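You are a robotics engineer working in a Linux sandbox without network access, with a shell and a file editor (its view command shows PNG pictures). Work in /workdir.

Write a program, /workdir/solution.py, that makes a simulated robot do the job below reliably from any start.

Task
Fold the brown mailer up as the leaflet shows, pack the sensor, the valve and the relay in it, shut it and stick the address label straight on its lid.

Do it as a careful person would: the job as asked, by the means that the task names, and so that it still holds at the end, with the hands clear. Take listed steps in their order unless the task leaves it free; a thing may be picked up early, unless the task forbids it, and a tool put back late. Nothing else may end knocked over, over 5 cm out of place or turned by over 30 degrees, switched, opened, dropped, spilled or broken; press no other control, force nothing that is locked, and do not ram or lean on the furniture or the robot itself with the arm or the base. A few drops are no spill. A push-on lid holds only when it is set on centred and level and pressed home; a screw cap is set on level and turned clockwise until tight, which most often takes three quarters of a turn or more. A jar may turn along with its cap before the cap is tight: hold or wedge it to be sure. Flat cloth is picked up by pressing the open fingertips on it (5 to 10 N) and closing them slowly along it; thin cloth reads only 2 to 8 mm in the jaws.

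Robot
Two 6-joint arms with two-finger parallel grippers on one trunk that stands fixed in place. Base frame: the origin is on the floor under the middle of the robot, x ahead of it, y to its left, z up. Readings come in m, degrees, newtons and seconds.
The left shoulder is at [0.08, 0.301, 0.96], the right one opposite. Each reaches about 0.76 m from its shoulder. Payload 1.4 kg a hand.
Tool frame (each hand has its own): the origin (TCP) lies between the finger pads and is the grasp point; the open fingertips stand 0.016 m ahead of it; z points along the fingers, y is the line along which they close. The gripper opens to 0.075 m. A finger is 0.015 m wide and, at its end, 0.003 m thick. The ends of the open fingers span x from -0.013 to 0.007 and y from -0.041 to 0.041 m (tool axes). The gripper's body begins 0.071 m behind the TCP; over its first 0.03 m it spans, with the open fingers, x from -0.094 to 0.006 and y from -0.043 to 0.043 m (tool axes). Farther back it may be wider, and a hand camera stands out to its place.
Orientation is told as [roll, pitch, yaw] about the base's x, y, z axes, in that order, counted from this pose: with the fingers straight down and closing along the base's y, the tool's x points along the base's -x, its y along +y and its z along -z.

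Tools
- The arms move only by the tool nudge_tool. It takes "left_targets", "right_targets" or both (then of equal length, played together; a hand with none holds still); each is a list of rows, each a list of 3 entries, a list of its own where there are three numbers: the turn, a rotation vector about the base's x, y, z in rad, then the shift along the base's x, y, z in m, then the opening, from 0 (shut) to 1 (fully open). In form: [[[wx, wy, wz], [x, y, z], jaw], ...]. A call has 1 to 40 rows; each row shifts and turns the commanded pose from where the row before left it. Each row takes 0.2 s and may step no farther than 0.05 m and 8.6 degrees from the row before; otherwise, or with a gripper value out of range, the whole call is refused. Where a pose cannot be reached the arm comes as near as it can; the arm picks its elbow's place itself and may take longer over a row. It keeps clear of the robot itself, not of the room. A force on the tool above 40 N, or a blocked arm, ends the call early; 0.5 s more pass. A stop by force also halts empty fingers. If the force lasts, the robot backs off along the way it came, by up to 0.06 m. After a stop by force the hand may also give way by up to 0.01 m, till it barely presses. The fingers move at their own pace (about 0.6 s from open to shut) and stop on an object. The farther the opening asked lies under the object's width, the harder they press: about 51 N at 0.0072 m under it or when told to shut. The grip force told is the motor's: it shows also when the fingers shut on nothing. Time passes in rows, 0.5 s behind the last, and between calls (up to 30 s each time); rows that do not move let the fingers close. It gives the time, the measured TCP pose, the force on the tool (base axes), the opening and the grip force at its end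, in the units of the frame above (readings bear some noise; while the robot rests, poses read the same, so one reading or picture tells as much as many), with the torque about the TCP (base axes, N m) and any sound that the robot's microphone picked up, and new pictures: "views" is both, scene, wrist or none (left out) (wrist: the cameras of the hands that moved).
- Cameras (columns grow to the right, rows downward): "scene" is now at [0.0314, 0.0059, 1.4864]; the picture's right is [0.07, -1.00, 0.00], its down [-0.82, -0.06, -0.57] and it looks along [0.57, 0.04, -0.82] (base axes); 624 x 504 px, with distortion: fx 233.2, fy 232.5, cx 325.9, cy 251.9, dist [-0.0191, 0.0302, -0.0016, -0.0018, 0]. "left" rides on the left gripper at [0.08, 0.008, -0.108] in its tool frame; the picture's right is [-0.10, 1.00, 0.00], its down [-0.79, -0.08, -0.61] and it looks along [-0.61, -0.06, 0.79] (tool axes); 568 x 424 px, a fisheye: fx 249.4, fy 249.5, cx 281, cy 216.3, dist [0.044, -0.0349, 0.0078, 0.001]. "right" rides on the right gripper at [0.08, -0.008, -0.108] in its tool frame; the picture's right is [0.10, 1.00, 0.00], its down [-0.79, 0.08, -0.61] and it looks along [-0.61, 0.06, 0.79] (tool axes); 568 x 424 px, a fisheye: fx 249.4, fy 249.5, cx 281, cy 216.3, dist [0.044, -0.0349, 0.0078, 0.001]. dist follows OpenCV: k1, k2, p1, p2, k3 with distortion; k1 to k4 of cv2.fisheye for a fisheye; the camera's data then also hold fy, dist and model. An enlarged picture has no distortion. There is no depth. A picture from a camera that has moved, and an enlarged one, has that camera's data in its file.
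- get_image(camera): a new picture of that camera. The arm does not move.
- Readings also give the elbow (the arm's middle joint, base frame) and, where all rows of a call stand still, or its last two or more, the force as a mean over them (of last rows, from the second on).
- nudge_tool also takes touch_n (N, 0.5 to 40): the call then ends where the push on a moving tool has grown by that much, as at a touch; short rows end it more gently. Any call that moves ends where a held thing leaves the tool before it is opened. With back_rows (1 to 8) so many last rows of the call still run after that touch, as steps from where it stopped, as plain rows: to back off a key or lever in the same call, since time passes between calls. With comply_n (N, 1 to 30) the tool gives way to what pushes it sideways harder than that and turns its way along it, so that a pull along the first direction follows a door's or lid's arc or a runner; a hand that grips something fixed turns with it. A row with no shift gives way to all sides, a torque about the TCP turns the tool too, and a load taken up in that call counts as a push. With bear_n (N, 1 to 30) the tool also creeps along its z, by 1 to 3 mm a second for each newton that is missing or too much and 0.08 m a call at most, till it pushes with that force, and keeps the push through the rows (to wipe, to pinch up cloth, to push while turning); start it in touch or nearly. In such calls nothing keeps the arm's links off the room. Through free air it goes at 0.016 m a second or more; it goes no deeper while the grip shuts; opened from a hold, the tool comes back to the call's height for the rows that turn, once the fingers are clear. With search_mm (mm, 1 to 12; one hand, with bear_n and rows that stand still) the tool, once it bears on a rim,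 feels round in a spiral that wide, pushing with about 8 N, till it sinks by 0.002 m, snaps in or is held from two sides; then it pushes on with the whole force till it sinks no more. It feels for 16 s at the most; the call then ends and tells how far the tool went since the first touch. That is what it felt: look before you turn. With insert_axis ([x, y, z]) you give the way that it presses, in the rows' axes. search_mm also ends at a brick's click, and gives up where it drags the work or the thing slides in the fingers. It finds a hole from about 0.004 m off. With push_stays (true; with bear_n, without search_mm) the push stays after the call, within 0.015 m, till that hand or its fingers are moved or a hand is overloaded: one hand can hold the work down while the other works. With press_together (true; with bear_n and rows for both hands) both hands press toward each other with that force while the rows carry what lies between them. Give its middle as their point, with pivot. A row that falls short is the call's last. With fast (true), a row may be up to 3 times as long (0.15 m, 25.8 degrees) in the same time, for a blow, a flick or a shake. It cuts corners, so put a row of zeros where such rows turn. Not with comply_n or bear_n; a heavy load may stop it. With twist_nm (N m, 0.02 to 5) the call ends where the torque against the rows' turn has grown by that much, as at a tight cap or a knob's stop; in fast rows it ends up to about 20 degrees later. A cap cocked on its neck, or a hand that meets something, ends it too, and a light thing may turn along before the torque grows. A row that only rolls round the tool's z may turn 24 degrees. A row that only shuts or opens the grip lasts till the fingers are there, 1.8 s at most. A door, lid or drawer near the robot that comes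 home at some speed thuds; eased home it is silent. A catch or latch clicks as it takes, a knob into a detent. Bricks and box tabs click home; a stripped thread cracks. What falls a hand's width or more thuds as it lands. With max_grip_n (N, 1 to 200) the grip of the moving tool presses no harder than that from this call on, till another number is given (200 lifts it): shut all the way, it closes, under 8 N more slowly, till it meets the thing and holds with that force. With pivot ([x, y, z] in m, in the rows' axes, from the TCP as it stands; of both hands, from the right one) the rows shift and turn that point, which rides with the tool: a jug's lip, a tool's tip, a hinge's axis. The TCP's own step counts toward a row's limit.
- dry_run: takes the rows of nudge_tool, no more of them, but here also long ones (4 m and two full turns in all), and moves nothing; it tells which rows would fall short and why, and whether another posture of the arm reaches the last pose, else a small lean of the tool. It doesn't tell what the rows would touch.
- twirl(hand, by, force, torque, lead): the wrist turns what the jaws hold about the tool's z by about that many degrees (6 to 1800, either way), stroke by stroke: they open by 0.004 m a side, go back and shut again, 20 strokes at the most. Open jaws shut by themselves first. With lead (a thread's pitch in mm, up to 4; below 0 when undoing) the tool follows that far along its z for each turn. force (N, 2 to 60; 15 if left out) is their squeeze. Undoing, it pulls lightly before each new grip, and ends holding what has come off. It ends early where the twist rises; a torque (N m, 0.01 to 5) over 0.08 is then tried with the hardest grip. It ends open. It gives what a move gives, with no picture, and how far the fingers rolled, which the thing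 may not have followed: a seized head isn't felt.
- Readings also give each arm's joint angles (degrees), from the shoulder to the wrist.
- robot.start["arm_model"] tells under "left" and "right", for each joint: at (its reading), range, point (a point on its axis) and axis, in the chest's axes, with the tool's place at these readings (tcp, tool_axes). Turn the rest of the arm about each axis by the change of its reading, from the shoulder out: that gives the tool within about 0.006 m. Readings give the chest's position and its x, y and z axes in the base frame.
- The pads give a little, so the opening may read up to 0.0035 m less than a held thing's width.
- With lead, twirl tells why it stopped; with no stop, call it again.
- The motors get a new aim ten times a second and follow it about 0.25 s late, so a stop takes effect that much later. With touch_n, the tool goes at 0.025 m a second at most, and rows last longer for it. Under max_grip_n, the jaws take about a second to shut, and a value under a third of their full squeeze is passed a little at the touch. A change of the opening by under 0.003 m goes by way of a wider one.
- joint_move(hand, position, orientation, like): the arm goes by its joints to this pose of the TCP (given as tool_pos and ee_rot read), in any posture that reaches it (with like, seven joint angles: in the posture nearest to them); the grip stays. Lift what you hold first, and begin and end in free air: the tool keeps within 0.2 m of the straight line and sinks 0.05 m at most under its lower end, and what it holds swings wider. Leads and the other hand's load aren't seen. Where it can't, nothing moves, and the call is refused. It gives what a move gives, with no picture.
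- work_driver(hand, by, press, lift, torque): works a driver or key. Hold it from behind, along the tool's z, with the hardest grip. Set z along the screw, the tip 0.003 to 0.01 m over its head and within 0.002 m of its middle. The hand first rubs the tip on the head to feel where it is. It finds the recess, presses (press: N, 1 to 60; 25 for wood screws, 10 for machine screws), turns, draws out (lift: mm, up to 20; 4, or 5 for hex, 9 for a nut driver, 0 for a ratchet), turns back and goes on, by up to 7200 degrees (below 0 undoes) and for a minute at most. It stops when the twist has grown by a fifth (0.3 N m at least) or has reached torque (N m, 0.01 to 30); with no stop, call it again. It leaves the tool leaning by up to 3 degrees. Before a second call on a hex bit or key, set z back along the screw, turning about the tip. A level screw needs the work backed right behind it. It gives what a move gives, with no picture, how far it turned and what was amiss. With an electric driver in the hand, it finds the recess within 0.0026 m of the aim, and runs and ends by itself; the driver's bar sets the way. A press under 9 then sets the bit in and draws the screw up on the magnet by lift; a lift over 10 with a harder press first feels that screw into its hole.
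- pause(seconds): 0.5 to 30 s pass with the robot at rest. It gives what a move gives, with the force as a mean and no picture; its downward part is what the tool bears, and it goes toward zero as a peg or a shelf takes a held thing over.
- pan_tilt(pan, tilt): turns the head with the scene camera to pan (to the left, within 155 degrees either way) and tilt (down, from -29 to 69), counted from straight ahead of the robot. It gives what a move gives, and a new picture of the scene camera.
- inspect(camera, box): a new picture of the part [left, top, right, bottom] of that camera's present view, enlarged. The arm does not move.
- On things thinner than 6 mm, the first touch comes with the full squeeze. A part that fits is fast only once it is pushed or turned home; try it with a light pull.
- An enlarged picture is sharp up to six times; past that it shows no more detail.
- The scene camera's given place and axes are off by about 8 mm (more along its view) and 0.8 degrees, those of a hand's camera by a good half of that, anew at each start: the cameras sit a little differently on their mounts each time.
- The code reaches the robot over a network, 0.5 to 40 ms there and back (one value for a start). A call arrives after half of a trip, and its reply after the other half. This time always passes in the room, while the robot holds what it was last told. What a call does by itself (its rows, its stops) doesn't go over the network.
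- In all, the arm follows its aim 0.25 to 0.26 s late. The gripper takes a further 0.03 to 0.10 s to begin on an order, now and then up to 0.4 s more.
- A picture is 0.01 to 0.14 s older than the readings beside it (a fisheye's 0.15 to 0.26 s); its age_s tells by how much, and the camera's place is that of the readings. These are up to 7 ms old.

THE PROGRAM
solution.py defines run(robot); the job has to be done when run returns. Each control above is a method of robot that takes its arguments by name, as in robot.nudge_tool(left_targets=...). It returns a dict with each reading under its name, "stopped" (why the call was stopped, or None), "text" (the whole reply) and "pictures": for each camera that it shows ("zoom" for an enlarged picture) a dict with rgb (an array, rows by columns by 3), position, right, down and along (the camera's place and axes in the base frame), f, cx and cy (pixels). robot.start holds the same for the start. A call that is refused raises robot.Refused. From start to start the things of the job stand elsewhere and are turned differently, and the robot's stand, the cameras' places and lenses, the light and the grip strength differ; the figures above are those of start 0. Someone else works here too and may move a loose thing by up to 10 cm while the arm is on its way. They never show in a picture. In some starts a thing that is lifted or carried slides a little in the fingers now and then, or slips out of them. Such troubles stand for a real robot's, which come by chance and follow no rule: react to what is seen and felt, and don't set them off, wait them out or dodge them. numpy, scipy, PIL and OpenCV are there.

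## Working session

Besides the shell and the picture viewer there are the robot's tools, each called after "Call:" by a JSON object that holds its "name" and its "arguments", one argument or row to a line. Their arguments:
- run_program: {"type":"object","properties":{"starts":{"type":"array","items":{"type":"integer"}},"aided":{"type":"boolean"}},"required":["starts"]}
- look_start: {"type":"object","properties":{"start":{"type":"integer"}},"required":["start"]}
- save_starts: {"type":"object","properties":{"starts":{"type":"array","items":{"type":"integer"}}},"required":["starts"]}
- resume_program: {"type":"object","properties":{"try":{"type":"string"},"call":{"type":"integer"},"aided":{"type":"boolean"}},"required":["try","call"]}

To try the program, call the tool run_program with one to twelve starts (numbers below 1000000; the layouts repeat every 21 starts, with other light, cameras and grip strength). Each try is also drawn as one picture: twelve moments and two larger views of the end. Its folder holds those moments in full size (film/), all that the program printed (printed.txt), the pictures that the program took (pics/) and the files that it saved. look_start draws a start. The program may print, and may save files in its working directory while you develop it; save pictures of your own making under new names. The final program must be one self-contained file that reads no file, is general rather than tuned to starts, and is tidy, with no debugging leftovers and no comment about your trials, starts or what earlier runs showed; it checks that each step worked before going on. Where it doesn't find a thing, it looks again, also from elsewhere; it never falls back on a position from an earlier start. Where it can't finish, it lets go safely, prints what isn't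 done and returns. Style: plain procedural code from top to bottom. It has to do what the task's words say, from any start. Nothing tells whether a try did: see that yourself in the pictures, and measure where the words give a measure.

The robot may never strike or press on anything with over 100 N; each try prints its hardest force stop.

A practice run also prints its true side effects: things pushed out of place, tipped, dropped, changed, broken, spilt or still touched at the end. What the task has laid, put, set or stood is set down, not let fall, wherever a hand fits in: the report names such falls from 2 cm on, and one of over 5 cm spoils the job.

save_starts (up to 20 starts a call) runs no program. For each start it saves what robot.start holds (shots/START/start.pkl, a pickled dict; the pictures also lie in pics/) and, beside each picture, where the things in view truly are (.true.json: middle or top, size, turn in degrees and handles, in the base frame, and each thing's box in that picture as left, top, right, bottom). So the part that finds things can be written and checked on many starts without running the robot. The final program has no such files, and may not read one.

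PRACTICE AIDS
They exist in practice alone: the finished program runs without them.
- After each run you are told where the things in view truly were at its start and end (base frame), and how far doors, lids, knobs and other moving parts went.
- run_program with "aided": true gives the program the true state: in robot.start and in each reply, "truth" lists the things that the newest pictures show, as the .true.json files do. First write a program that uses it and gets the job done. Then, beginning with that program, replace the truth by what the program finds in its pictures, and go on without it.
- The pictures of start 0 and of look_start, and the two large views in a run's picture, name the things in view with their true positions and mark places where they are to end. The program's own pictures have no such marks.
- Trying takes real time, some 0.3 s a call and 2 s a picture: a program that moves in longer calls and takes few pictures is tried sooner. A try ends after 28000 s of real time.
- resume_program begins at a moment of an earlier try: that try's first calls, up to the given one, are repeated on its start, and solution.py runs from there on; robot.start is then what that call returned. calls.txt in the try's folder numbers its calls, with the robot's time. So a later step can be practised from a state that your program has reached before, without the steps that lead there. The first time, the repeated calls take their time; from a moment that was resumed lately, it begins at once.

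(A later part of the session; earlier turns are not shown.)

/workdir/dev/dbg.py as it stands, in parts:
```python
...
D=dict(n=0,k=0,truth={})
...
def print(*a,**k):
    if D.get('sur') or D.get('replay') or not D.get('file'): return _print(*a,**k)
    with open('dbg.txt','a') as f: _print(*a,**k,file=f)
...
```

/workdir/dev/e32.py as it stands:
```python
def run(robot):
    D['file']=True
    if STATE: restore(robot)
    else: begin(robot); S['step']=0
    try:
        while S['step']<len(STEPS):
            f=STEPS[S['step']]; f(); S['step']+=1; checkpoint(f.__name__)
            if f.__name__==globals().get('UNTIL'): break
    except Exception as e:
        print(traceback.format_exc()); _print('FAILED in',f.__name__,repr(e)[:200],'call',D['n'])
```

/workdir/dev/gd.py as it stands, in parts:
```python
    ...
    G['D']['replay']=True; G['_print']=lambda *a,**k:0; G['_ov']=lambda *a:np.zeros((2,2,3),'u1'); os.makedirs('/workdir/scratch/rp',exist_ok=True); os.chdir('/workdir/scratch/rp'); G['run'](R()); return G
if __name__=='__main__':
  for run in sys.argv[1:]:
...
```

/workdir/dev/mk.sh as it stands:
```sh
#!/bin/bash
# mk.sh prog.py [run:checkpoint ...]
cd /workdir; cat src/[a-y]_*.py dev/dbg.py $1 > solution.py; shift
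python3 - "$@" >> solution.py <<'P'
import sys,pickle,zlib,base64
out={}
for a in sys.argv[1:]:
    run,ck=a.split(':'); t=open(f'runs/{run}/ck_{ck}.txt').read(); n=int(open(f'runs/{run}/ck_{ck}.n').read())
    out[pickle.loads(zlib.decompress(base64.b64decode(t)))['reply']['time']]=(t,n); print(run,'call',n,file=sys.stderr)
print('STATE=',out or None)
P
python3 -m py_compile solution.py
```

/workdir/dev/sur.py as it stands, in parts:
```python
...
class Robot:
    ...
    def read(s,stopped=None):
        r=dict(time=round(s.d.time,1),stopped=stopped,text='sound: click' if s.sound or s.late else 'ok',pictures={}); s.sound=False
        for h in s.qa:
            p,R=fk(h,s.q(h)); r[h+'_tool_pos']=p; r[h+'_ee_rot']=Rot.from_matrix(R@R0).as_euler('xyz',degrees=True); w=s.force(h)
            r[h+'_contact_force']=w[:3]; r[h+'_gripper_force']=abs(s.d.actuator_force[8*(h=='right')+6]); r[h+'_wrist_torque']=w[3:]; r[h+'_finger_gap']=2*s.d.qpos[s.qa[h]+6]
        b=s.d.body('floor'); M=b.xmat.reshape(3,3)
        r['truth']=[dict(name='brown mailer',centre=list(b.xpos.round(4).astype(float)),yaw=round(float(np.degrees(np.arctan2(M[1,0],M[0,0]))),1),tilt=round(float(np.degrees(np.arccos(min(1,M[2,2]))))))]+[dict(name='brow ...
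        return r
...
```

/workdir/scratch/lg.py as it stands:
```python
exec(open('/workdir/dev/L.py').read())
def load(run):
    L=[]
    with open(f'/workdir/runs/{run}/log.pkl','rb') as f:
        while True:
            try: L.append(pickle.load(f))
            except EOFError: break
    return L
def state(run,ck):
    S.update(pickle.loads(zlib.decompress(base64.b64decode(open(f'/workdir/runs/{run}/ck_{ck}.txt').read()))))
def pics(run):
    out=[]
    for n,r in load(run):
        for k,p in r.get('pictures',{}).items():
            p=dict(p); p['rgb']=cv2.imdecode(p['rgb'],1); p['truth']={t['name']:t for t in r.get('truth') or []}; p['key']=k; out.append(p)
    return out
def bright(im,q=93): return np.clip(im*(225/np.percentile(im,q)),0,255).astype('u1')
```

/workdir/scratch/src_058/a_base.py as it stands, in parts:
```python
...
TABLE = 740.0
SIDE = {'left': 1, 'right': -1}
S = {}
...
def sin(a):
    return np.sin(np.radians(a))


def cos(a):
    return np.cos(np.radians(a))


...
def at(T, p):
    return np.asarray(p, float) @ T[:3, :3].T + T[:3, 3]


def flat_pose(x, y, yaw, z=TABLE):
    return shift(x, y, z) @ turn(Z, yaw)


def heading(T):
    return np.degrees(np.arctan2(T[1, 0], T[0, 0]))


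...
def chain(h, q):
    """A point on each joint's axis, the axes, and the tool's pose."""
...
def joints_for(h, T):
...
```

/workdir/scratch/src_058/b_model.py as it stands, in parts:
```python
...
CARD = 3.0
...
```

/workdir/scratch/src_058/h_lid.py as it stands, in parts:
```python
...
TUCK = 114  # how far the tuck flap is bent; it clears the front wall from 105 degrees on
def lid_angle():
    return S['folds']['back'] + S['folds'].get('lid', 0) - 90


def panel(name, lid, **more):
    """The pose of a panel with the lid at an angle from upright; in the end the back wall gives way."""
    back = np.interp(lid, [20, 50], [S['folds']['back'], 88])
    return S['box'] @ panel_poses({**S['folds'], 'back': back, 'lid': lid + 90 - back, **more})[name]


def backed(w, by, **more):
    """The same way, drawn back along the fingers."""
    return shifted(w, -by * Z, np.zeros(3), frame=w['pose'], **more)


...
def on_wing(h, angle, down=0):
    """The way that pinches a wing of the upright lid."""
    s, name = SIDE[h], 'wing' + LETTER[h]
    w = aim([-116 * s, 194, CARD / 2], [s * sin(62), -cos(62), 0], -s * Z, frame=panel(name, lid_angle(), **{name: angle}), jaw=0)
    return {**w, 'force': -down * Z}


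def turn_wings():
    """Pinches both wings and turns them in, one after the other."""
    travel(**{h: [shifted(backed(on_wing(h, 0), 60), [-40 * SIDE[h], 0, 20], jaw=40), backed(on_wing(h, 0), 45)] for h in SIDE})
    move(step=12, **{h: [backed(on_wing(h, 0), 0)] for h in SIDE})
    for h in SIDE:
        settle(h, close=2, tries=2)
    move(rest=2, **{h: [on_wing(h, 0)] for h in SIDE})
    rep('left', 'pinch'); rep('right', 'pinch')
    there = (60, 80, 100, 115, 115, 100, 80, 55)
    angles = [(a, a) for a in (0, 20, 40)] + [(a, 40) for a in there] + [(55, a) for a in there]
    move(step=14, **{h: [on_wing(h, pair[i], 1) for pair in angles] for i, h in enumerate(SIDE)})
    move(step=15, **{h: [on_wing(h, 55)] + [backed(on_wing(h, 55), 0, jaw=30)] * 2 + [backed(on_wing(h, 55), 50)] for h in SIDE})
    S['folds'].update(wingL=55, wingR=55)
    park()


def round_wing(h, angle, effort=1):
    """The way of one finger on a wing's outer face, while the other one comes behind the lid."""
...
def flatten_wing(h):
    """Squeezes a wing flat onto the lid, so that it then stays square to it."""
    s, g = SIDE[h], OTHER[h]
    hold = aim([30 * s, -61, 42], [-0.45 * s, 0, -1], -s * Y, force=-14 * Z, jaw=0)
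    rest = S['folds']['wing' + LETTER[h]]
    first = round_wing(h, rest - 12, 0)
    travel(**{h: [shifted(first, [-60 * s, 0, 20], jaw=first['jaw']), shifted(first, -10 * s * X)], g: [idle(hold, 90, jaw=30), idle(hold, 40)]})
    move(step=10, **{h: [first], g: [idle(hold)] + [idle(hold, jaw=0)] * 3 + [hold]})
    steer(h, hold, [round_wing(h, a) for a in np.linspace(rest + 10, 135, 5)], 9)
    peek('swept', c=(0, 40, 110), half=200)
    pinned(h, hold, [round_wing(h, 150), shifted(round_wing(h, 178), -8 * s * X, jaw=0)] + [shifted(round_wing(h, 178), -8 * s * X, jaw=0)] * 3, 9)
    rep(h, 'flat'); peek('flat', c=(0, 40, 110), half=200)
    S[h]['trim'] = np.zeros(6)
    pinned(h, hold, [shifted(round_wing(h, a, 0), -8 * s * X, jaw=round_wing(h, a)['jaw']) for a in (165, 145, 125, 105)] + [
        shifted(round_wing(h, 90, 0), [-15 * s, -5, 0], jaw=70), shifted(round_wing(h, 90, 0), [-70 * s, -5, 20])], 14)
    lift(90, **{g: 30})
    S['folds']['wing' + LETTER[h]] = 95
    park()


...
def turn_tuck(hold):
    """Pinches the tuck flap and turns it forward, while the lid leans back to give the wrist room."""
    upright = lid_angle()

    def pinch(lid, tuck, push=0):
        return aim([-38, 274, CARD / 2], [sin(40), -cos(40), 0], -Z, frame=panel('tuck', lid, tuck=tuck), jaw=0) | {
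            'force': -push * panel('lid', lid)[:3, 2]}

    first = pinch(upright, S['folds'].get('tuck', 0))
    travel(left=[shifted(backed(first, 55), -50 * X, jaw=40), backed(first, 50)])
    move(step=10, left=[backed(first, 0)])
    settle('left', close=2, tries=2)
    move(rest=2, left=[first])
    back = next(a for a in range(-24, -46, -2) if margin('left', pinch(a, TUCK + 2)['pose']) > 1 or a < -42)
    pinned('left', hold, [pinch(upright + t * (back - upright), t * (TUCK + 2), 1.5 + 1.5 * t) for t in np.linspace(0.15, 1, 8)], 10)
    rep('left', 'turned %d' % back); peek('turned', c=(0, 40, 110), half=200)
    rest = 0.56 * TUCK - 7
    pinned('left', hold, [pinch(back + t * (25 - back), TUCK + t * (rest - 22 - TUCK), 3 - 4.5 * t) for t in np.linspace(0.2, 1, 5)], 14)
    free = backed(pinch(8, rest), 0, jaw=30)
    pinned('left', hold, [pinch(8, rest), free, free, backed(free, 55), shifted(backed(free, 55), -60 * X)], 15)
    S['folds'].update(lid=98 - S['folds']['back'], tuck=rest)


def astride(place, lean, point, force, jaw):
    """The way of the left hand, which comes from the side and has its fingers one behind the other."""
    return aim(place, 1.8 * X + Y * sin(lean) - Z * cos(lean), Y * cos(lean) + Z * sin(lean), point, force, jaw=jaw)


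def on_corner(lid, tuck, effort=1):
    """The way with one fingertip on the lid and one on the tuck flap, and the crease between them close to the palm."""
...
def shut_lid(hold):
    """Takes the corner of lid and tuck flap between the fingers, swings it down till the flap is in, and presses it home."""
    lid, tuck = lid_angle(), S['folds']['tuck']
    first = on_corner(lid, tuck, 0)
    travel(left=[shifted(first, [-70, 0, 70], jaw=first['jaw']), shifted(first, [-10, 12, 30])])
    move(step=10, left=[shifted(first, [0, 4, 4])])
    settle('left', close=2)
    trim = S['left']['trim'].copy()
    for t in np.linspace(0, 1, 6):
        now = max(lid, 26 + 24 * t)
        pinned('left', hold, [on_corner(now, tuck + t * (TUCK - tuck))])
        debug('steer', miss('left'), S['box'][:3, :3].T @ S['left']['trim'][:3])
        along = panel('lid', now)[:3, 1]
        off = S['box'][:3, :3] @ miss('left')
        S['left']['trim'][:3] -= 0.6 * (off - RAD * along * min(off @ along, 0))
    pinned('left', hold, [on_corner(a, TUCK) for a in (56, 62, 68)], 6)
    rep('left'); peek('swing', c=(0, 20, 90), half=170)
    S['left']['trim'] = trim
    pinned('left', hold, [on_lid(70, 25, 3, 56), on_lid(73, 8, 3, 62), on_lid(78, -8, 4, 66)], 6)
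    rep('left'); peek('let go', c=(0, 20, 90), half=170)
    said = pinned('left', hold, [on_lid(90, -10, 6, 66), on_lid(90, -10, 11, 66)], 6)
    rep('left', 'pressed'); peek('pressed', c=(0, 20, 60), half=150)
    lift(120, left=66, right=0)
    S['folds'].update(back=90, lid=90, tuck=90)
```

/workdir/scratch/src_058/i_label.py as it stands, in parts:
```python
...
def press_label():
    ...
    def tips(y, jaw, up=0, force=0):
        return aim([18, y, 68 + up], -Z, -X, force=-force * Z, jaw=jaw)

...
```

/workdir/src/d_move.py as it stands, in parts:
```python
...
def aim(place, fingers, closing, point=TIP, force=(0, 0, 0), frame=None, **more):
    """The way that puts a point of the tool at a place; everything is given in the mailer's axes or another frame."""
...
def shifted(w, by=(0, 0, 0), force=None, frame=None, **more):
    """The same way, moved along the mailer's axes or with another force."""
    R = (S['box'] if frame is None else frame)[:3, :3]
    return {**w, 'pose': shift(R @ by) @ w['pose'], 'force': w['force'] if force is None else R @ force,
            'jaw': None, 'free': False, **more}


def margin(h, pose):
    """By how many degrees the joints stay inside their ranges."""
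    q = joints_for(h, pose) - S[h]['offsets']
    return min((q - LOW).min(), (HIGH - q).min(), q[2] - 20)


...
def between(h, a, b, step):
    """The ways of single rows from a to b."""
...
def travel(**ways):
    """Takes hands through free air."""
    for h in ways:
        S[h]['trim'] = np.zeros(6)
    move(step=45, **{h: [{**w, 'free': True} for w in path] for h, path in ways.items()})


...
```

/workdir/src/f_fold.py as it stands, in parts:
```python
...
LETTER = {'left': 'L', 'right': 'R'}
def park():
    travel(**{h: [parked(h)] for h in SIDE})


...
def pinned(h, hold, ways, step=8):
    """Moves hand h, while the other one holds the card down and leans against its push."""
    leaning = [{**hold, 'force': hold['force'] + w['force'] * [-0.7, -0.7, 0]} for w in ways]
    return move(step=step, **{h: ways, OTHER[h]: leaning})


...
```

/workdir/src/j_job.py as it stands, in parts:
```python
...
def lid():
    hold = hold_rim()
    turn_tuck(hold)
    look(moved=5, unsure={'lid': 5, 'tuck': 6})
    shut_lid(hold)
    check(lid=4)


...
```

View /workdir/scratch/m.png

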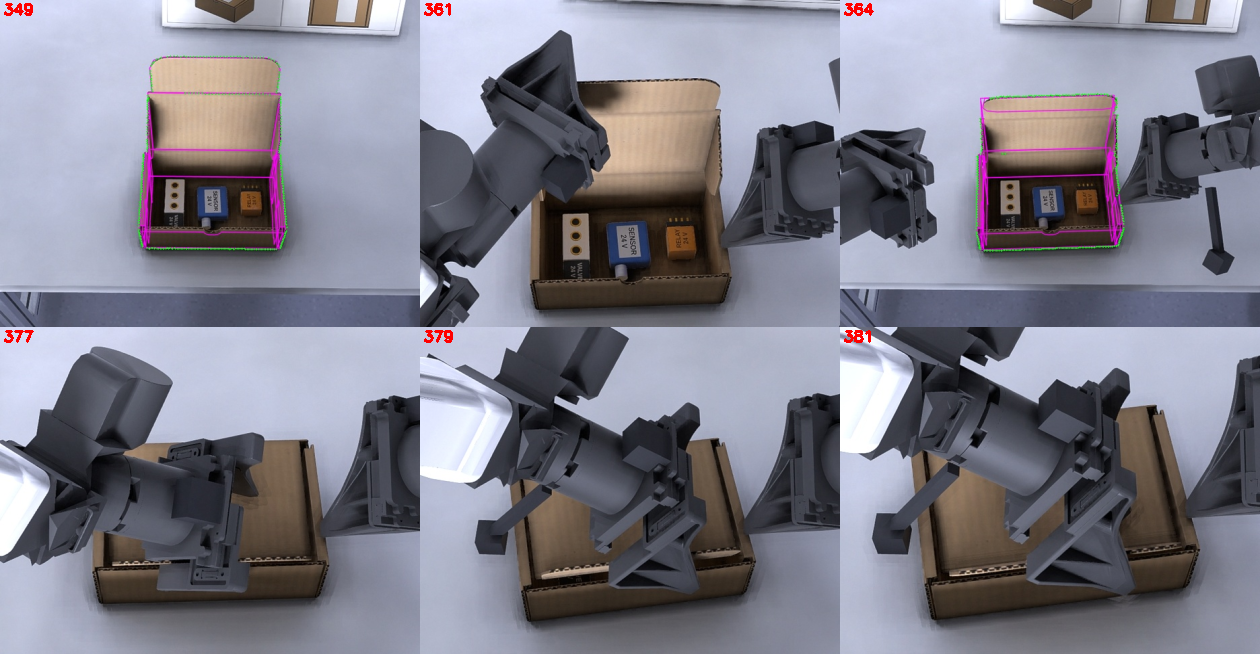

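```bash
cd /workdir; cat dev/L.py; cat > scratch/q2.py <<'E'
exec(open('/workdir/scratch/lg.py').read())
state('061_start8','wings')
print(S['box'][:3,3],heading(S['box']),S['folds'],S['left']['offsets'],S['right']['offsets'])
S['left']['offsets']*=0
def pinch(lid,tuck,lean,px,py=274):
    return aim([px, py, CARD / 2], [sin(lean), -cos(lean), 0], -Z, frame=panel('tuck', lid, tuck=tuck), jaw=0)
up=lid_angle()
for bx,by in((387,0),(410,10),(425,10),(425,-40),(410,-40)):
  S['box']=flat_pose(bx,by,-90)
  print(bx,by)
  for lean,px in((40,-38),(50,-45),(60,-50),(70,-52),(80,-52)):
    f=pinch(up,0,lean,px)
    qs=[joints_for('left',w['pose']) for w in (backed(f,50),f)]
    ms=[margin('left',w['pose']) for w in (backed(f,50),f)]
    back = next(a for a in range(-4, -46, -2) if margin('left', pinch(a, TUCK + 2,lean,px)['pose']) > 1 or a < -42)
    path=[pinch(up + t * (back - up), t * (TUCK + 2),lean,px) for t in np.linspace(0.15, 1, 8)]
    print('  ',lean,px,qs[1].round(),np.round(ms),back,joints_for('left',path[-1]['pose']).round(),np.round([margin('left',w['pose']) for w in path]))
E
python3 scratch/q2.py
```

```text
import glob,pickle,time,sys,json
for f in sorted(glob.glob('/workdir/src/[a-y]_*.py'))+['/workdir/dev/dbg.py']: exec(compile(open(f).read(),f,'exec'))
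np.set_printoptions(precision=2,suppress=True,linewidth=200)
[414.43 -12.45 740.  ] -90.31446742804654 {'back earL': np.float64(95.81362563903289), 'front': np.float64(85.039744172618), 'front earL': np.float64(90.0), 'front earR': np.float64(90.0), 'back earR': np.float64(93.94483209727937), 'outerL': 90, 'back': np.float64(84.01828148409109), 'topL': 90, 'innerL': 90, 'outerR': 90, 'topR': 90, 'innerR': 90, 'lid': np.float64(0.03808325293828818), 'wingL': np.float64(92.58537500344993), 'wingR': np.float64(92.57490916015581)} [ 0.22 -0.8   1.57 -1.69 -0.87  1.42] [ 0.16 -0.61  0.97 -0.72  0.65 -3.21]
387 0
   40 -38 [ 23.  42.  54.  72.  51. -61.] [ 2. 16.] -32 [ 35.  35. 144. -85.  85. -87.] [39. 55. 55. 52. 45. 37. 25.  3.]
   50 -45 [ 19.  36.  67.  61.  42. -61.] [14. 27.] -32 [ 28.  36. 145. -87.  68. -87.] [44. 49. 53. 50. 42. 34. 22.  1.]
   60 -50 [ 15.  32.  78.  50.  32. -60.] [22. 30.] -32 [ 21.  37. 143. -86.  51. -87.] [34. 37. 40. 43. 41. 35. 20.  2.]
   70 -52 [ 12.  30.  88.  36.  22. -56.] [18. 20.] -32 [ 16.  39. 139. -84.  36. -87.] [23. 26. 28. 30. 32. 33. 19.  4.]
   80 -52 [ 10.  28. 101.   8.  14. -40.] [ 8. 12.] -28 [ 13.  43. 134. -86.  23. -89.] [14. 15. 17. 18. 19. 20. 13.  2.]
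410 10
   40 -38 [ 21.  49.  40.  80.  51. -63.] [-12.   8.] -30 [ 32.  38. 141. -86.  82. -88.] [35. 53. 53. 50. 46. 38. 24.  2.]
   50 -45 [ 17.  42.  56.  68.  41. -64.] [ 6. 20.] -32 [ 25.  37. 141. -84.  65. -87.] [43. 47. 51. 48. 45. 39. 24.  4.]
   60 -50 [ 13.  38.  68.  57.  31. -64.] [15. 29.] -30 [ 19.  39. 139. -86.  49. -88.] [33. 35. 38. 41. 43. 38. 20.  2.]
   70 -52 [ 10.  36.  79.  44.  21. -60.] [18. 19.] -28 [ 14.  42. 136. -86.  34. -89.] [22. 24. 26. 28. 30. 31. 17.  2.]
   80 -52 [  9.  33.  92.  18.  12. -47.] [ 8. 10.] -24 [ 11.  45. 131. -87.  21. -91.] [12. 14. 15. 17. 18. 18. 13.  1.]
425 10
   40 -38 [ 20.  62.  16.  92.  51. -64.] [-11.  -4.] -30 [ 31.  39. 138. -84.  80. -88.] [33. 52. 52. 49. 46. 41. 25.  4.]
   50 -45 [ 16.  48.  47.  72.  41. -65.] [-1. 16.] -30 [ 24.  39. 138. -85.  64. -88.] [41. 47. 50. 47. 44. 39. 23.  3.]
   60 -50 [ 13.  43.  61.  61.  31. -65.] [11. 27.] -28 [ 18.  41. 137. -87.  48. -89.] [32. 35. 38. 41. 42. 38. 19.  1.]
   70 -52 [ 10.  40.  72.  47.  21. -61.] [18. 19.] -26 [ 13.  44. 133. -86.  33. -90.] [22. 24. 26. 28. 30. 31. 17.  2.]
   80 -52 [  8.  37.  86.  22.  12. -48.] [ 8. 10.] -22 [ 10.  47. 128. -86.  20. -92.] [12. 14. 15. 16. 17. 18. 13.  2.]
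425 -40
   40 -38 [ 25.  64.  14.  88.  52. -57.] [-6. -6.] -26 [ 38.  44. 132. -86.  88. -90.] [35. 54. 56. 53. 48. 42. 22.  2.]
   50 -45 [ 22.  51.  41.  69.  43. -57.] [ 3. 19.] -28 [ 32.  42. 133. -84.  72. -89.] [45. 51. 55. 51. 47. 41. 22.  4.]
   60 -50 [ 19.  44.  60.  52.  33. -55.] [22. 31.] -26 [ 26.  44. 132. -86.  56. -90.] [36. 40. 44. 47. 46. 35. 18.  2.]
   70 -52 [ 16.  39.  75.  32.  24. -48.] [19. 22.] -24 [ 21.  46. 129. -86.  41. -91.] [26. 29. 32. 35. 37. 30. 15.  2.]
   80 -52 [ 14.  37.  90.   1.  17. -30.] [10. 15.] -20 [ 18.  48. 125. -85.  28. -94.] [17. 20. 22. 23. 25. 23. 12.  3.]
410 -40
   40 -38 [ 26.  60.  20.  85.  52. -57.] [-7.  0.] -28 [ 39.  42. 135. -85.  89. -89.] [37. 55. 57. 54. 49. 43. 24.  3.]
   50 -45 [ 22.  45.  52.  63.  43. -56.] [12. 25.] -28 [ 33.  41. 136. -86.  73. -89.] [47. 52. 56. 52. 47. 40. 20.  2.]
   60 -50 [ 19.  39.  68.  48.  33. -54.] [26. 31.] -28 [ 27.  42. 135. -86.  57. -89.] [36. 40. 44. 48. 47. 36. 18.  2.]
   70 -52 [ 17.  35.  81.  29.  24. -47.] [20. 22.] -26 [ 22.  44. 132. -86.  42. -90.] [26. 29. 32. 35. 37. 30. 15.  2.]
   80 -52 [ 15.  34.  95.  -2.  17. -29.] [10. 15.] -22 [ 18.  47. 128. -86.  28. -93.] [18. 20. 22. 24. 25. 22. 11.  2.]
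```

```bash
cd /workdir; cat dev/t31.py; cat scratch/four.sh; ls dev; cat dev/go2.py | head -80
```

```text
import os
x0,y0,first=eval(os.environ.get('O',"(395,0,'left')"))
SUR=dict(pose=(x0/1000,y0/1000,-90),mu_f=1.0,mu_c=0.45)
HP=np.array([(x,s*y,z) for s in(1,-1) for x,y,z in[(6,2,16),(-6,2,16),(6,7,-8),(-27,7,-8),(6,15,-24),(-43,15,-24),(6,29,-46),(-72,29,-46)]])
BP=np.array([(x,y,z) for x in(-96,7) for y in(-45,45) for z in(-62,-84)]+[(100,0,-120),(88,0,-106),(-44,0,-190)])
ENV=[]; MIN={}; STEP=['']
_cf=command_for
def command_for(h,w):
    T=_cf(h,w); p=at(inv(S['box'])@w['pose'],np.vstack([HP+np.sign(HP[:,1:2])*[0,S[h]['jaw']/2,0],BP])); ENV.append(p)
    k=(STEP[0],h); q=joints_for(h,w['pose']); m=margin(h,w['pose'])
    if m<MIN.get(k,(9,))[0]: MIN[k]=(round(m),q.round().astype(int).tolist())
    return T
def do(f,*a):
    STEP[0]=f.__name__+str([x for x in a if isinstance(x,str)]); rb.hits.clear(); r=f(*a); print('>>',STEP[0],round(rb.d.time),{k:v for k,v in rb.hits.items() if k.split()[0].isupper()}); return r
def run(robot):
    g=OTHER[first]
    begin(robot); look(); park()
    do(crease_back_ear,'left'); do(start_front_crease); park(); look(); do(crease_front); park(); look()
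    do(crease_back_ear,'right'); do(crease_front_ear,'left'); do(crease_front_ear,'right'); park(); look()
    do(crease_side,first); lift(**{first:OPEN,g:36}); park(); look()
    hold=do(raise_back,g); do(roll_side,first,hold); park(); look(); do(press_side,first); park(); look()
    do(roll_side,g,do(crease_side,g)); park(); look(); do(press_side,g); park(); look()
#!/bin/bash
# four.sh prog poses...
p=$1; shift; i=0
for o in "$@"; do (O="$o" python3 dev/go2.py $p 50 pass > scratch/out_$i.txt 2>&1) & i=$((i+1)); [ $((i%2)) = 0 ] && wait; done; wait
i=0; for o in "$@"; do echo "== $o"; grep '^>>.*{.\+}\|Error\|Failed' scratch/out_$i.txt | sed "s/'//g" | cut -c1-220; i=$((i+1)); done
L.py
body.py
cal1.py
cal2.py
core0.py
core1.py
core2.py
dbg.py
e1.py
e10.py
e11.py
e12.py
e13.py
e14.py
e15.py
e16.py
e17.py
e18.py
e19.py
e2.py
e20.py
e21.py
e22.py
e23.py
e24.py
e25.py
e26.py
e27.py
e28.py
e29.py
e3.py
e30.py
e32.py
e33.py
e35.py
e4.py
e5.py
e6.py
e7.py
e8.py
e9.py
fit1.py
fl2.sh
flt.sh
gd.py
go.py
go2.py
guard.py
handview.py
kin.py
lay.py
lg.sh
mk.sh
mont.py
o.py
rect.py
replay.py
sur.py
t1.py
t2.py
t29.py
t3.py
t31.py
t34.py
tops.py
"python3 dev/go2.py prog.py [film dt] [python lines run afterwards]"
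import sys; sys.path.insert(0,'/workdir/dev')
import sur
exec(open('/workdir/dev/L.py').read()); D['sur']=True; SUR={}; STATE=None
NAMES={'front':'front wall','back':'back wall','lid':'lid','tuck':'tuck flap'}
for n,w in (('L','left'),('R','right')): NAMES.update({'front ear'+n:w+' front ear','back ear'+n:w+' back ear','wing'+n:w+' lid wing','outer'+n:w+' outer wall','top'+n:w+' wall top','inner'+n:w+' inner wall'})
def look(h=None,*a,**k):
    call('inspect'); t=D['truth']['brown mailer']; debug('look'); S['box']=flat_pose(t['centre'][0]*1000,t['centre'][1]*1000,t['yaw']); S['folds']={k:D['truth'][v]['now'] for k,v in NAMES.items()}; return True
def find_mailer(): look(); return 0,0
def calibrate(*a): pass
def checkpoint(n): pass
exec(open(sys.argv[1]).read())
rb=sur.Robot(**SUR); rb.film(float(sys.argv[2]) if len(sys.argv)>2 else 2)
try: run(rb)
except Exception: print(traceback.format_exc()[-600:])
print('T',round(rb.d.time),rb.hits)
exec(sys.argv[3] if len(sys.argv)>3 else 'rb.sheet()')
```

```bash
cd /workdir; python3 - <<'E'
import re
s=open('src/h_lid.py').read()
old=s[s.index("    first = pinch(upright, S['folds'].get('tuck', 0))"):s.index("    rep('left', 'turned %d' % back)")]
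new='''    first = pinch(upright - 4, max(24, S['folds'].get('tuck', 0)))
    travel(left=[shifted(first, [-80, -10, 45], jaw=60), shifted(first, [-30, -6, 42])])
    move(step=10, left=[first | {'jaw': None}])
    settle('left', close=2, tries=2)
    move(rest=2, left=[first])
    rep('left', 'pinch')
    back = next(a for a in range(-24, -46, -2) if margin('left', pinch(a, TUCK + 2)['pose']) > 1 or a < -42)
    pinned('left', hold, [pinch(upright + t * (back - upright), t * (TUCK + 2), 1.5 + 1.5 * t) for t in np.linspace(0.3, 1, 7)], 10)
'''
s=s.replace(old,new); open('src/h_lid.py','w').write(s)
E
cat > dev/km.py <<'E'
"kinematic margins of the late steps"
exec(open('/workdir/scratch/lg.py').read())
REC={}; ST=['']
def note(h,w):
    q=joints_for(h,w['pose']); m=margin(h,w['pose']); k=(ST[0],h[0])
    o=np.vstack([chain(h,q)[0][3:5], at(w['pose'],[[88,0,-120],[-96,45,-70],[-96,-45,-70]])])
    bx=min([x-(205 if z<1010 else 185) for x,y,z in o if abs(y)<230]+[99])
    r=REC.setdefault(k,[99,None,99,999])
    if m<r[0]: r[0]=round(m); r[1]=q.round().astype(int).tolist()
    r[2]=min(r[2],round(bx)); r[3]=min(r[3],round(o[:,2].min()-TABLE))
def move(step=30,rest=0,options=None,**ways):
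    for h,ws in ways.items():
        for w in ws:
            for v in between(h,S[h]['way'],w,step): note(h,v)
            S[h]['way']=w; S[h]['jaw']=S[h]['jaw'] if w['jaw'] is None else w['jaw']
    return 'click'
def settle(*a,**k): pass
def look(*a,**k): return True
def peek(*a,**k): pass
def rep(*a,**k): pass
def debug(*a,**k): pass
def miss(h): return np.zeros(3)
def gap(h): return 2
def do(f,*a):
    ST[0]=f.__name__; return f(*a)
def show():
    for k,r in REC.items():
        if r[0]<6 or r[2]<0 or r[3]<20: print('   ',k,r)
    REC.clear()
if __name__=='__main__':
  for bx,by in((412,15),(430,15),(430,-45),(412,-45),(425,80)):
    state('061_start8','packing'); S['left']['offsets']*=0; S['right']['offsets']*=0
    S['box']=flat_pose(bx,by,-90); print(bx,by)
    do(turn_wings); do(flatten_wing,'left'); do(flatten_wing,'right'); hold=do(hold_rim); do(turn_tuck,hold); do(shut_lid,hold); park(); do(press_label)
    show()
E
python3 dev/km.py; grep -n "look\|turned\|swing\|let go\|pressed" runs/052_start1/dbg.txt | cut -c1-220 | tail -20
```

```text
412 15
    ('turn_wings', 'l') [-4, [-8, 48, 60, 92, 30, -107], 85, 122]
    ('turn_wings', 'r') [5, [-4, 44, 66, 83, 29, -99], 77, 122]
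    ('turn_tuck', 'l') [2, [31, 38, 142, -86, 81, -88], -4, 132]
    ('shut_lid', 'l') [-36, [12, 72, 14, 124, 21, -68], 51, 69]
    ('press_label', 'r') [-6, [34, 77, 14, 89, 90, 34], 81, 154]
430 15
    ('turn_wings', 'l') [-8, [-8, 53, 50, 96, 30, -106], 99, 122]
    ('turn_wings', 'r') [1, [-4, 50, 57, 87, 29, -99], 94, 122]
    ('turn_tuck', 'l') [4, [29, 39, 138, -84, 79, -88], 12, 132]
    ('shut_lid', 'l') [-37, [12, 73, 14, 125, 21, -69], 68, 69]
    ('press_label', 'r') [-7, [36, 71, 14, 95, 90, 36], 99, 154]
430 -45
    ('turn_wings', 'r') [-17, [-12, 58, 42, 105, 31, -113], 99, 122]
    ('flatten_wing', 'r') [-5, [-10, 56, 60, 93, 23, -116], 99, 86]
    ('turn_tuck', 'l') [3, [38, 45, 130, -85, 88, -90], 14, 125]
    ('shut_lid', 'l') [-22, [18, 72, 14, 110, 19, -52], 30, 69]
412 -45
    ('turn_wings', 'r') [-12, [-12, 52, 54, 100, 31, -114], 85, 122]
    ('flatten_wing', 'r') [-1, [-10, 52, 69, 89, 23, -117], 99, 86]
    ('turn_tuck', 'l') [4, [40, 42, 133, -84, 90, -89], -2, 128]
    ('shut_lid', 'l') [-20, [19, 71, 14, 108, 19, -50], 13, 69]
425 80
    ('turn_wings', 'l') [-27, [-16, 64, 32, 115, 33, -120], 95, 122]
    ('flatten_wing', 'l') [-15, [-14, 60, 54, 103, 25, -125], 99, 86]
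    ('turn_tuck', 'l') [3, [19, 35, 145, -85, 69, -88], 33, 136]
    ('shut_lid', 'l') [-49, [5, 74, 14, 137, 26, -83], 61, 69]
    ('press_label', 'r') [-8, [44, 70, 14, 96, 90, 44], 94, 154]grep: runs/052_start1/dbg.txt: No such file or directory
```

```bash
cd /workdir; cat > scratch/q3.py <<'E'
__name__='x'
exec(open('/workdir/dev/km.py').read())
for bx,by in((387,0),(412,15),(430,15),(430,-45)):
    state('061_start8','wings'); S['left']['offsets']*=0; S['right']['offsets']*=0
    S['box']=flat_pose(bx,by,-90); print(bx,by)
    S['folds'].update(tuck=57,lid=14)
    print(' corner',[(l,t,round(margin('left',on_corner(l,t)['pose']))) for l,t in((8,57),(16,57),(26,57),(31,68),(36,80),(40,91),(45,103),(50,114),(68,114))])
    S['folds'].update(tuck=0,lid=0)
    for h in SIDE:
        print(' wing',h,[(a,round(margin(h,on_wing(h,a)['pose'])),round(margin(h,backed(on_wing(h,a),45)['pose']))) for a in(0,10,20,30,40,115)])
        print(' round',h,[(a,round(margin(h,round_wing(h,a)['pose']))) for a in(43,60,90,135,178)], round(margin(h,shifted(round_wing(h,43),[-60*SIDE[h],0,20])['pose'])))
    print([round(margin('right',aim([18, y, 68 + up], -Z, -X)['pose'])) for y in(-38,0,38) for up in(0,60)])
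E
python3 scratch/q3.py; ls runs/052_start1; grep -n "look\|turned\|swing\|let go\|pressed\|steer" runs/052_start1/printed.txt | cut -c1-220 | tail -32
```

```text
387 0
 corner [(8, 57, 13), (16, 57, 18), (26, 57, 22), (31, 68, 27), (36, 80, 33), (40, 91, 37), (45, 103, 43), (50, 114, 41), (68, 114, 29)]
 wing left [(0, 26, 24), (10, 30, 28), (20, 37, 33), (30, 46, 42), (40, 40, 37), (115, 34, 33)]
 round left [(43, 18), (60, 18), (90, 19), (135, 20), (178, 21)] 15
 wing right [(0, 26, 24), (10, 30, 28), (20, 37, 33), (30, 46, 42), (40, 40, 37), (115, 34, 33)]
 round right [(43, 18), (60, 18), (90, 19), (135, 20), (178, 21)] 15
[32, 21, 27, 15, 19, 5]
412 15
 corner [(8, 57, -10), (16, 57, 12), (26, 57, 22), (31, 68, 26), (36, 80, 31), (40, 91, 35), (45, 103, 40), (50, 114, 45), (68, 114, 32)]
 wing left [(0, 26, 16), (10, 29, 27), (20, 35, 32), (30, 44, 40), (40, 46, 42), (115, 36, 34)]
 round left [(43, 18), (60, 18), (90, 18), (135, 19), (178, 20)] 8
 wing right [(0, 26, 24), (10, 30, 28), (20, 38, 34), (30, 47, 43), (40, 47, 43), (115, 35, 33)]
 round right [(43, 18), (60, 18), (90, 19), (135, 21), (178, 21)] 18
[27, 15, 19, 6, -6, -6]
430 15
 corner [(8, 57, -12), (16, 57, -2), (26, 57, 22), (31, 68, 26), (36, 80, 30), (40, 91, 34), (45, 103, 39), (50, 114, 44), (68, 114, 35)]
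 wing left [(0, 26, 12), (10, 29, 27), (20, 35, 32), (30, 43, 40), (40, 50, 46), (115, 37, 35)]
 round left [(43, 18), (60, 18), (90, 18), (135, 19), (178, 19)] 5
 wing right [(0, 26, 21), (10, 30, 28), (20, 37, 34), (30, 47, 43), (40, 51, 47), (115, 35, 34)]
 round right [(43, 18), (60, 18), (90, 19), (135, 21), (178, 21)] 17
[24, 12, 14, -7, -6, -6]
430 -45
 corner [(8, 57, -6), (16, 57, -6), (26, 57, 23), (31, 68, 28), (36, 80, 34), (40, 91, 39), (45, 103, 45), (50, 114, 50), (68, 114, 41)]
 wing left [(0, 27, 26), (10, 32, 30), (20, 40, 37), (30, 50, 46), (40, 53, 48), (115, 34, 33)]
 round left [(43, 19), (60, 20), (90, 21), (135, 22), (178, 23)] 18
 wing right [(0, 19, 3), (10, 28, 27), (20, 33, 30), (30, 40, 37), (40, 50, 47), (115, 38, 36)]
 round right [(43, 18), (60, 18), (90, 18), (135, 18), (178, 18)] -6
[31, 19, 24, 12, 14, -7]
calls.txt
ck_shut.n
ck_shut.txt
ck_tuck.n
ck_tuck.txt
film
film.png
log.pkl
o287.jpg
o290.jpg
o290.pkl
o303.jpg
o305.jpg
o307.jpg
o310.jpg
o312.jpg
pics
printed.txt
solution.py
2:[286] turned -30 l at [-39.3  93.2 171.3] miss [-1.3  3.6  3.3] rot [-0.2 -1.3  1.7] F [ 0.3 -2.3  3.2] gap 2.2 grip 58
3:[287] turned | Rwalltop=82 tuckflap=114 Llidwing=91 Router=90 Rinner=98 lid=-23 Rbackear=91 Rlidwing=92 front=91 Lwalltop=80 box[-8. -8.  1.] y1 t0
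5:[290] look None [-2.1 -0.1  0.   0.  -0.  -0.   0.   0.  -0.   2.1  0.2] 0.85 | Rwalltop=82 Router=90 Rinner=97 Rlidwing=92 Rbackear=90 front=91 Llidwing=91 lid=4 back=91 tuckflap=55 box[-9. -8.  1.] y1 t0
7:[296] steer [ 0.8 -2.9  8.7] [ 4.4  2.2 10.1] | tuckflap=62 Rwalltop=82 Router=90 Rinner=97 Rlidwing=92 lid=18 Rbackear=90 Llidwing=91 front=91 back=91 box[-8. -7.  1.] y1 t0
8:[297] steer [ 0.9 -0.9  3.5] [3.9 3.9 4.9] | tuckflap=78 Rwalltop=82 Rlidwing=92 lid=24 Router=90 Rinner=97 Rbackear=90 Llidwing=91 front=91 back=91 box[-8. -7.  1.] y1 t0
9:[298] steer [ 0.2 -1.6 -1.5] [3.4 4.4 2.8] | tuckflap=90 Rwalltop=82 Rlidwing=92 lid=32 Router=90 Rinner=97 Rbackear=90 Llidwing=91 front=91 back=91 box[-8. -7.  1.] y1 t0
10:[299] steer [-1.2  1.9 -4.3] [3.3 5.4 3.5] | tuckflap=105 Rwalltop=82 Rlidwing=92 lid=38 Router=90 Rinner=97 Rbackear=90 Llidwing=91 front=91 back=91 box[-8. -7.  1.] y1 t0
11:[300] steer [-2.2  5.2 -4.6] [4.  6.1 4.1] | tuckflap=118 Rwalltop=82 Rlidwing=92 lid=43 Router=90 Rinner=97 Rbackear=90 Llidwing=91 front=91 back=91 box[-8. -7.  1.] y1 t0
12:[301] steer [-2.6  3.7 -6.8] [5.3 5.9 3.9] | tuckflap=125 Rlidwing=92 lid=52 Rwalltop=82 Router=90 Rinner=97 Rbackear=90 front=91 Llidwing=91 back=91 box[-8. -7.  1.] y1 t0
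14:[303] swing | tuckflap=128 lid=71 Rwalltop=82 Rlidwing=92 Router=90 Rinner=97 front=91 Rbackear=90 back=91 Llidwing=91 box[-8. -7.  1.] y1 t0
16:[305] let go | Rwalltop=82 Rlidwing=92 tuckflap=102 lid=73 Rfrontear=90 Router=90 Rinner=97 front=90 Rbackear=90 Llidwing=91 box[-8. -9.  1.] y2 t0
17:[306] pressed l at [ 23.5 -10.   66.2] miss [-1.5  0.3 -2. ] rot [0.3 1.  1. ] F [-0.2 -1.8  9.6] gap 65.9 grip 0
18:[307] pressed | Rwalltop=82 lid=92 Rfrontear=90 Rlidwing=92 tuckflap=88 front=90 Router=90 Rinner=97 Rbackear=90 back=91 box[-8. -9.  1.] y2 t0
```

```bash
cd /workdir; cat > scratch/q3.py <<'E'
__name__='x'
exec(open('/workdir/dev/km.py').read())
def pinch(lid,tuck,lean=40,px=-38,py=274):
    return aim([px, py, CARD / 2], [sin(lean), -cos(lean), 0], -Z, frame=panel('tuck', lid, tuck=tuck), jaw=0)
for bx,by in((405,15),(412,-45),(430,15),(430,-45)):
    state('061_start8','wings'); S['left']['offsets']*=0; S['right']['offsets']*=0
    S['box']=flat_pose(bx,by,-90); print(bx,by)
    S['folds'].update(tuck=57,lid=14)
    print(' corner',[(l,t,[round(margin('left',shifted(on_corner(l,t),d)['pose'])) for d in((0,0,0),(-5,22,35),(-70,22,45))]) for l,t in((16,57),(16,77),(22,57),(22,70),(22,80),(26,70))])
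    for l,t in((25,35),(35,35),(45,35),(45,20),(8,57)):
        w=pinch(l,t); 
        if l==8: w=backed(w,55)
        q=joints_for('left',w['pose']); print('  ',l,t,q.round(),np.vstack([chain('left',q)[0][3:5], at(w['pose'],[[88,0,-120]])]).round().tolist())
E
python3 scratch/q3.py; cat dev/body.py | head -40
```

```text
405 15
 corner [(16, 57, [15, -11, -29]), (16, 77, [22, 17, -4]), (22, 57, [20, 13, -8]), (22, 70, [23, 22, 5]), (22, 80, [25, 24, 14]), (26, 70, [24, 24, 15])]
   25 35 [ 41.  -3. 153. -38.  87. -71.] [[194.0, 182.0, 1040.0], [246.0, 136.0, 1012.0], [350.0, 208.0, 952.0]]
   35 35 [ 47.   7. 164. -66.  95. -75.] [[163.0, 189.0, 989.0], [212.0, 136.0, 970.0], [325.0, 208.0, 929.0]]
   45 35 [  52.   32.  168. -102.  102.  -82.] [[141.0, 195.0, 933.0], [186.0, 136.0, 923.0], [304.0, 208.0, 902.0]]
   45 20 [ 49.   3. 164. -58.  96. -71.] [[156.0, 189.0, 998.0], [202.0, 136.0, 974.0], [311.0, 208.0, 923.0]]
   8 57 [ 37. -14. 159. -37.  84. -75.] [[176.0, 214.0, 1048.0], [233.0, 172.0, 1024.0], [342.0, 243.0, 973.0]]
412 -45
 corner [(16, 57, [19, -6, -14]), (16, 77, [23, 18, 9]), (22, 57, [21, 18, 6]), (22, 70, [25, 24, 19]), (22, 80, [27, 26, 24]), (26, 70, [27, 26, 24])]
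   25 35 [ 49.   7. 143. -37.  95. -68.] [[208.0, 128.0, 1040.0], [253.0, 76.0, 1012.0], [357.0, 148.0, 952.0]]
   35 35 [ 55.  15. 152. -61. 102. -73.] [[178.0, 135.0, 990.0], [219.0, 76.0, 970.0], [332.0, 148.0, 929.0]]
   45 35 [ 59.  32. 156. -89. 109. -81.] [[155.0, 139.0, 933.0], [193.0, 76.0, 923.0], [311.0, 148.0, 902.0]]
   45 20 [ 56.  12. 152. -55. 103. -69.] [[170.0, 135.0, 998.0], [209.0, 76.0, 974.0], [318.0, 148.0, 923.0]]
   8 57 [ 46.  -2. 150. -39.  93. -72.] [[191.0, 162.0, 1048.0], [240.0, 112.0, 1024.0], [349.0, 183.0, 973.0]]
430 15
 corner [(16, 57, [-2, -12, -29]), (16, 77, [21, -6, -19]), (22, 57, [20, -6, -23]), (22, 70, [22, 15, -5]), (22, 80, [24, 24, 6]), (26, 70, [24, 24, 7])]
   25 35 [ 38.   1. 149. -38.  84. -72.] [[217.0, 178.0, 1040.0], [271.0, 136.0, 1012.0], [375.0, 208.0, 952.0]]
   35 35 [ 43.  10. 160. -65.  91. -77.] [[184.0, 185.0, 989.0], [237.0, 136.0, 970.0], [350.0, 208.0, 929.0]]
   45 35 [ 47.  32. 164. -98.  97. -83.] [[161.0, 190.0, 933.0], [211.0, 136.0, 923.0], [329.0, 208.0, 902.0]]
   45 20 [ 44.   6. 160. -58.  92. -73.] [[177.0, 185.0, 997.0], [227.0, 136.0, 974.0], [336.0, 208.0, 923.0]]
   8 57 [ 33.  -8. 155. -38.  81. -77.] [[199.0, 210.0, 1048.0], [258.0, 172.0, 1024.0], [367.0, 243.0, 973.0]]
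430 -45
 corner [(16, 57, [-6, -6, -15]), (16, 77, [23, -6, -6]), (22, 57, [21, -6, -8]), (22, 70, [24, 17, 11]), (22, 80, [26, 26, 21]), (26, 70, [26, 25, 22])]
   25 35 [ 47.   9. 140. -37.  92. -69.] [[224.0, 126.0, 1040.0], [271.0, 76.0, 1012.0], [375.0, 148.0, 952.0]]
   35 35 [ 52.  17. 149. -61. 100. -74.] [[193.0, 132.0, 990.0], [237.0, 76.0, 970.0], [350.0, 148.0, 929.0]]
   45 35 [ 56.  32. 153. -88. 105. -81.] [[170.0, 137.0, 933.0], [211.0, 76.0, 923.0], [329.0, 148.0, 902.0]]
   45 20 [ 53.  14. 150. -55. 100. -70.] [[185.0, 132.0, 998.0], [227.0, 76.0, 974.0], [336.0, 148.0, 923.0]]
   8 57 [ 44.   1. 148. -39.  91. -73.] [[207.0, 160.0, 1048.0], [258.0, 112.0, 1024.0], [367.0, 183.0, 973.0]]
import sys,re; sys.path.insert(0,'/workdir/dev')
import sur,mujoco; exec(open('/workdir/dev/L.py').read())
L=pickle.load(open('runs/027_start1/body.pkl','rb')); rb=sur.Robot(); m,d=rb.m,rb.d
gl=[g for g in range(m.ngeom) if m.geom_contype[g]==2]
def pts(T):
    d.qpos[rb.qa['left']:rb.qa['left']+8]=np.r_[np.radians(joints_for('left',T)-rb.off),0,0]; mujoco.mj_kinematics(m,d)
    return {m.geom(g).name.split('#')[0][5:]+str(g):1000*(rb.hull[m.geom_dataid[g]].points@d.geom_xmat[g].reshape(3,3).T+d.geom_xpos[g]) for g in gl if 'upper' not in m.geom(g).name}
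hit=[];free=[]
for P,t in L:
    f=re.findall(r'row (\d+): ([^;]*);',t); i=min([int(x[0]) for x in f]+[40])-1
    if f and 'body' in [x[1] for x in f if int(x[0])==i+1][0] and i>0: hit.append(pts(P[i])); free.append(pts(P[i-1]))
    elif i>0: free.append(pts(P[i-1]))
print(len(hit),len(free))
F=np.vstack([p for f in free for k,p in f.items() if not k.startswith(('tip','finger'))])
for z in range(740,1100,40): print(z,[int(F[(abs(F[:,2]-z-20)<20)&(abs(F[:,1]-y-20)<20),0].min(initial=999)) for y in range(-160,320,40)])
F=np.vstack([p for f in free for k,p in f.items() if k.startswith(('tip','finger'))])
print('fingers'); 
for z in range(740,940,40): print(z,[int(F[(abs(F[:,2]-z-20)<20)&(abs(F[:,1]-y-20)<20),0].min(initial=999)) for y in range(-160,320,40)])
for f in hit[:14]:
    k=min(f,key=lambda k:np.hypot(*f[k][:,:2].T).min()); print(k,f[k][np.hypot(*f[k][:,:2].T).argmin()].round(0),end='; ')
```

```bash
cd /workdir; python3 - <<'E'
s=open('src/h_lid.py').read()
s=s.replace('''    travel(**{h: [shifted(backed(on_wing(h, 0), 60), [-40 * SIDE[h], 0, 20], jaw=40), backed(on_wing(h, 0), 45)] for h in SIDE})
    move(step=12, **{h: [backed(on_wing(h, 0), 0)] for h in SIDE})
    for h in SIDE:
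        settle(h, close=2, tries=2)
    move(rest=2, **{h: [on_wing(h, 0)] for h in SIDE})
''','''    first = {h: on_wing(h, max(18, S['folds'].get('wing' + LETTER[h], 0))) for h in SIDE}
    travel(**{h: [shifted(w, [-90 * SIDE[h], -5, 45], jaw=56), shifted(w, [-42 * SIDE[h], 3, 20])] for h, w in first.items()})
    move(step=12, **{h: [shifted(w)] for h, w in first.items()})
    for h in SIDE:
        settle(h, close=2, tries=2)
    move(rest=2, **{h: [w] for h, w in first.items()})
''')
s=s.replace("for a in (0, 20, 40)]","for a in (25, 40)]")
s=s.replace("shifted(first, [-60 * s, 0, 20], jaw=first['jaw'])","shifted(first, [-55 * s, -8, 12], jaw=first['jaw'])")
s=s.replace('''def astride(place, lean, point, force, jaw):''','''def tip_lid(hold):
    """Pushes the lid forward from behind, so that it stays within the arm's reach."""
    def behind(lid, force=0):
        return aim([-58, 205, -7], [sin(70), -cos(70), 0], -Z, force=force * Z, frame=panel('lid', lid), jaw=0)

    start = lid_angle() - 7
    travel(left=[shifted(behind(start), [-55, -8, 12], jaw=0)])
    pinned('left', hold, [behind(start)] + [behind(a, 2.5) for a in np.linspace(start + 12, 56, 5)], 12)
    rep('left', 'tipped')
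    pinned('left', hold, [behind(a) for a in (45, 30, 15)] + [shifted(behind(15), [-70, 0, 30])], 15)
    S['folds']['lid'] = 112 - S['folds']['back']


def astride(place, lean, point, force, jaw):''')
s=s.replace('''    lid, tuck = lid_angle(), S['folds']['tuck']
    first = on_corner(lid, tuck, 0)
    travel(left=[shifted(first, [-70, 0, 70], jaw=first['jaw']), shifted(first, [-10, 12, 30])])
''','''    lid, tuck = lid_angle() + 2, S['folds']['tuck'] + 8
    first = on_corner(lid, tuck, 0)
    travel(left=[shifted(first, [-80, 0, 45], jaw=first['jaw']), shifted(first, [-10, 10, 30])])
''')
open('src/h_lid.py','w').write(s)
s=open('src/j_job.py').read()
s=s.replace('''    look(moved=5, unsure={'lid': 5, 'tuck': 6})
''','''    tip_lid(hold)
    look(moved=5, unsure={'lid': 6, 'tuck': 6})
''')
open('src/j_job.py','w').write(s)
s=open('src/i_label.py').read()
s=s.replace("return aim([18, y, 68 + up], -Z, -X, force=-force * Z, jaw=jaw)","return aim([18, y, 69 + up], 0.35 * Y - Z, -X, force=-force * Z, jaw=jaw)")
open('src/i_label.py','w').write(s)
s=open('dev/km.py').read()
s=s.replace("do(turn_tuck,hold);","do(turn_tuck,hold); do(tip_lid,hold);")
open('dev/km.py','w').write(s)
s=open('dev/dbg.py').read()
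s+='''
_move=move
def move(step=30,rest=0,options=None,**ways):
    for h,ws in ways.items():
        m=min((margin(h,w['pose']),i) for i,w in enumerate(ws))
        if m[0]<-1: print('  margin',D['n']+1,h,round(m[0]),m[1],joints_for(h,ws[m[1]]['pose']).round())
    return _move(step,rest,options,**ways)
'''
open('dev/dbg.py','w').write(s)
E
python3 dev/km.py
```

```text
412 15
    ('turn_tuck', 'l') [2, [31, 38, 142, -86, 81, -88], -4, 132]
430 15
    ('turn_tuck', 'l') [4, [29, 39, 138, -84, 79, -88], 12, 132]
    ('shut_lid', 'l') [2, [12, 50, 55, 86, 24, -65], 68, 69]
430 -45
    ('flatten_wing', 'r') [0, [-9, 54, 66, 88, 23, -115], 99, 86]
    ('turn_tuck', 'l') [3, [38, 45, 130, -85, 88, -90], 14, 125]
412 -45
    ('flatten_wing', 'r') [2, [-10, 50, 74, 85, 23, -116], 99, 86]
    ('turn_tuck', 'l') [4, [40, 42, 133, -84, 90, -89], -2, 128]
425 80
    ('flatten_wing', 'l') [-11, [-14, 58, 60, 99, 25, -124], 99, 86]
    ('turn_tuck', 'l') [3, [19, 35, 145, -85, 69, -88], 33, 136]
    ('tip_lid', 'l') [0, [-9, 36, 88, 68, 20, -118], 74, 99]
    ('shut_lid', 'l') [-14, [4, 52, 53, 102, 27, -83], 61, 69]
```

```bash
cd /workdir; dev/mk.sh dev/e32.py; grep -n "def tip_lid" solution.py; tail -3 solution.py; ls runs | tail -3
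```

```text
1681:def tip_lid(hold):
    except Exception as e:
        print(traceback.format_exc()); _print('FAILED in',f.__name__,repr(e)[:200],'call',D['n'])
STATE= None
059_start8
060_start8
061_start8
```

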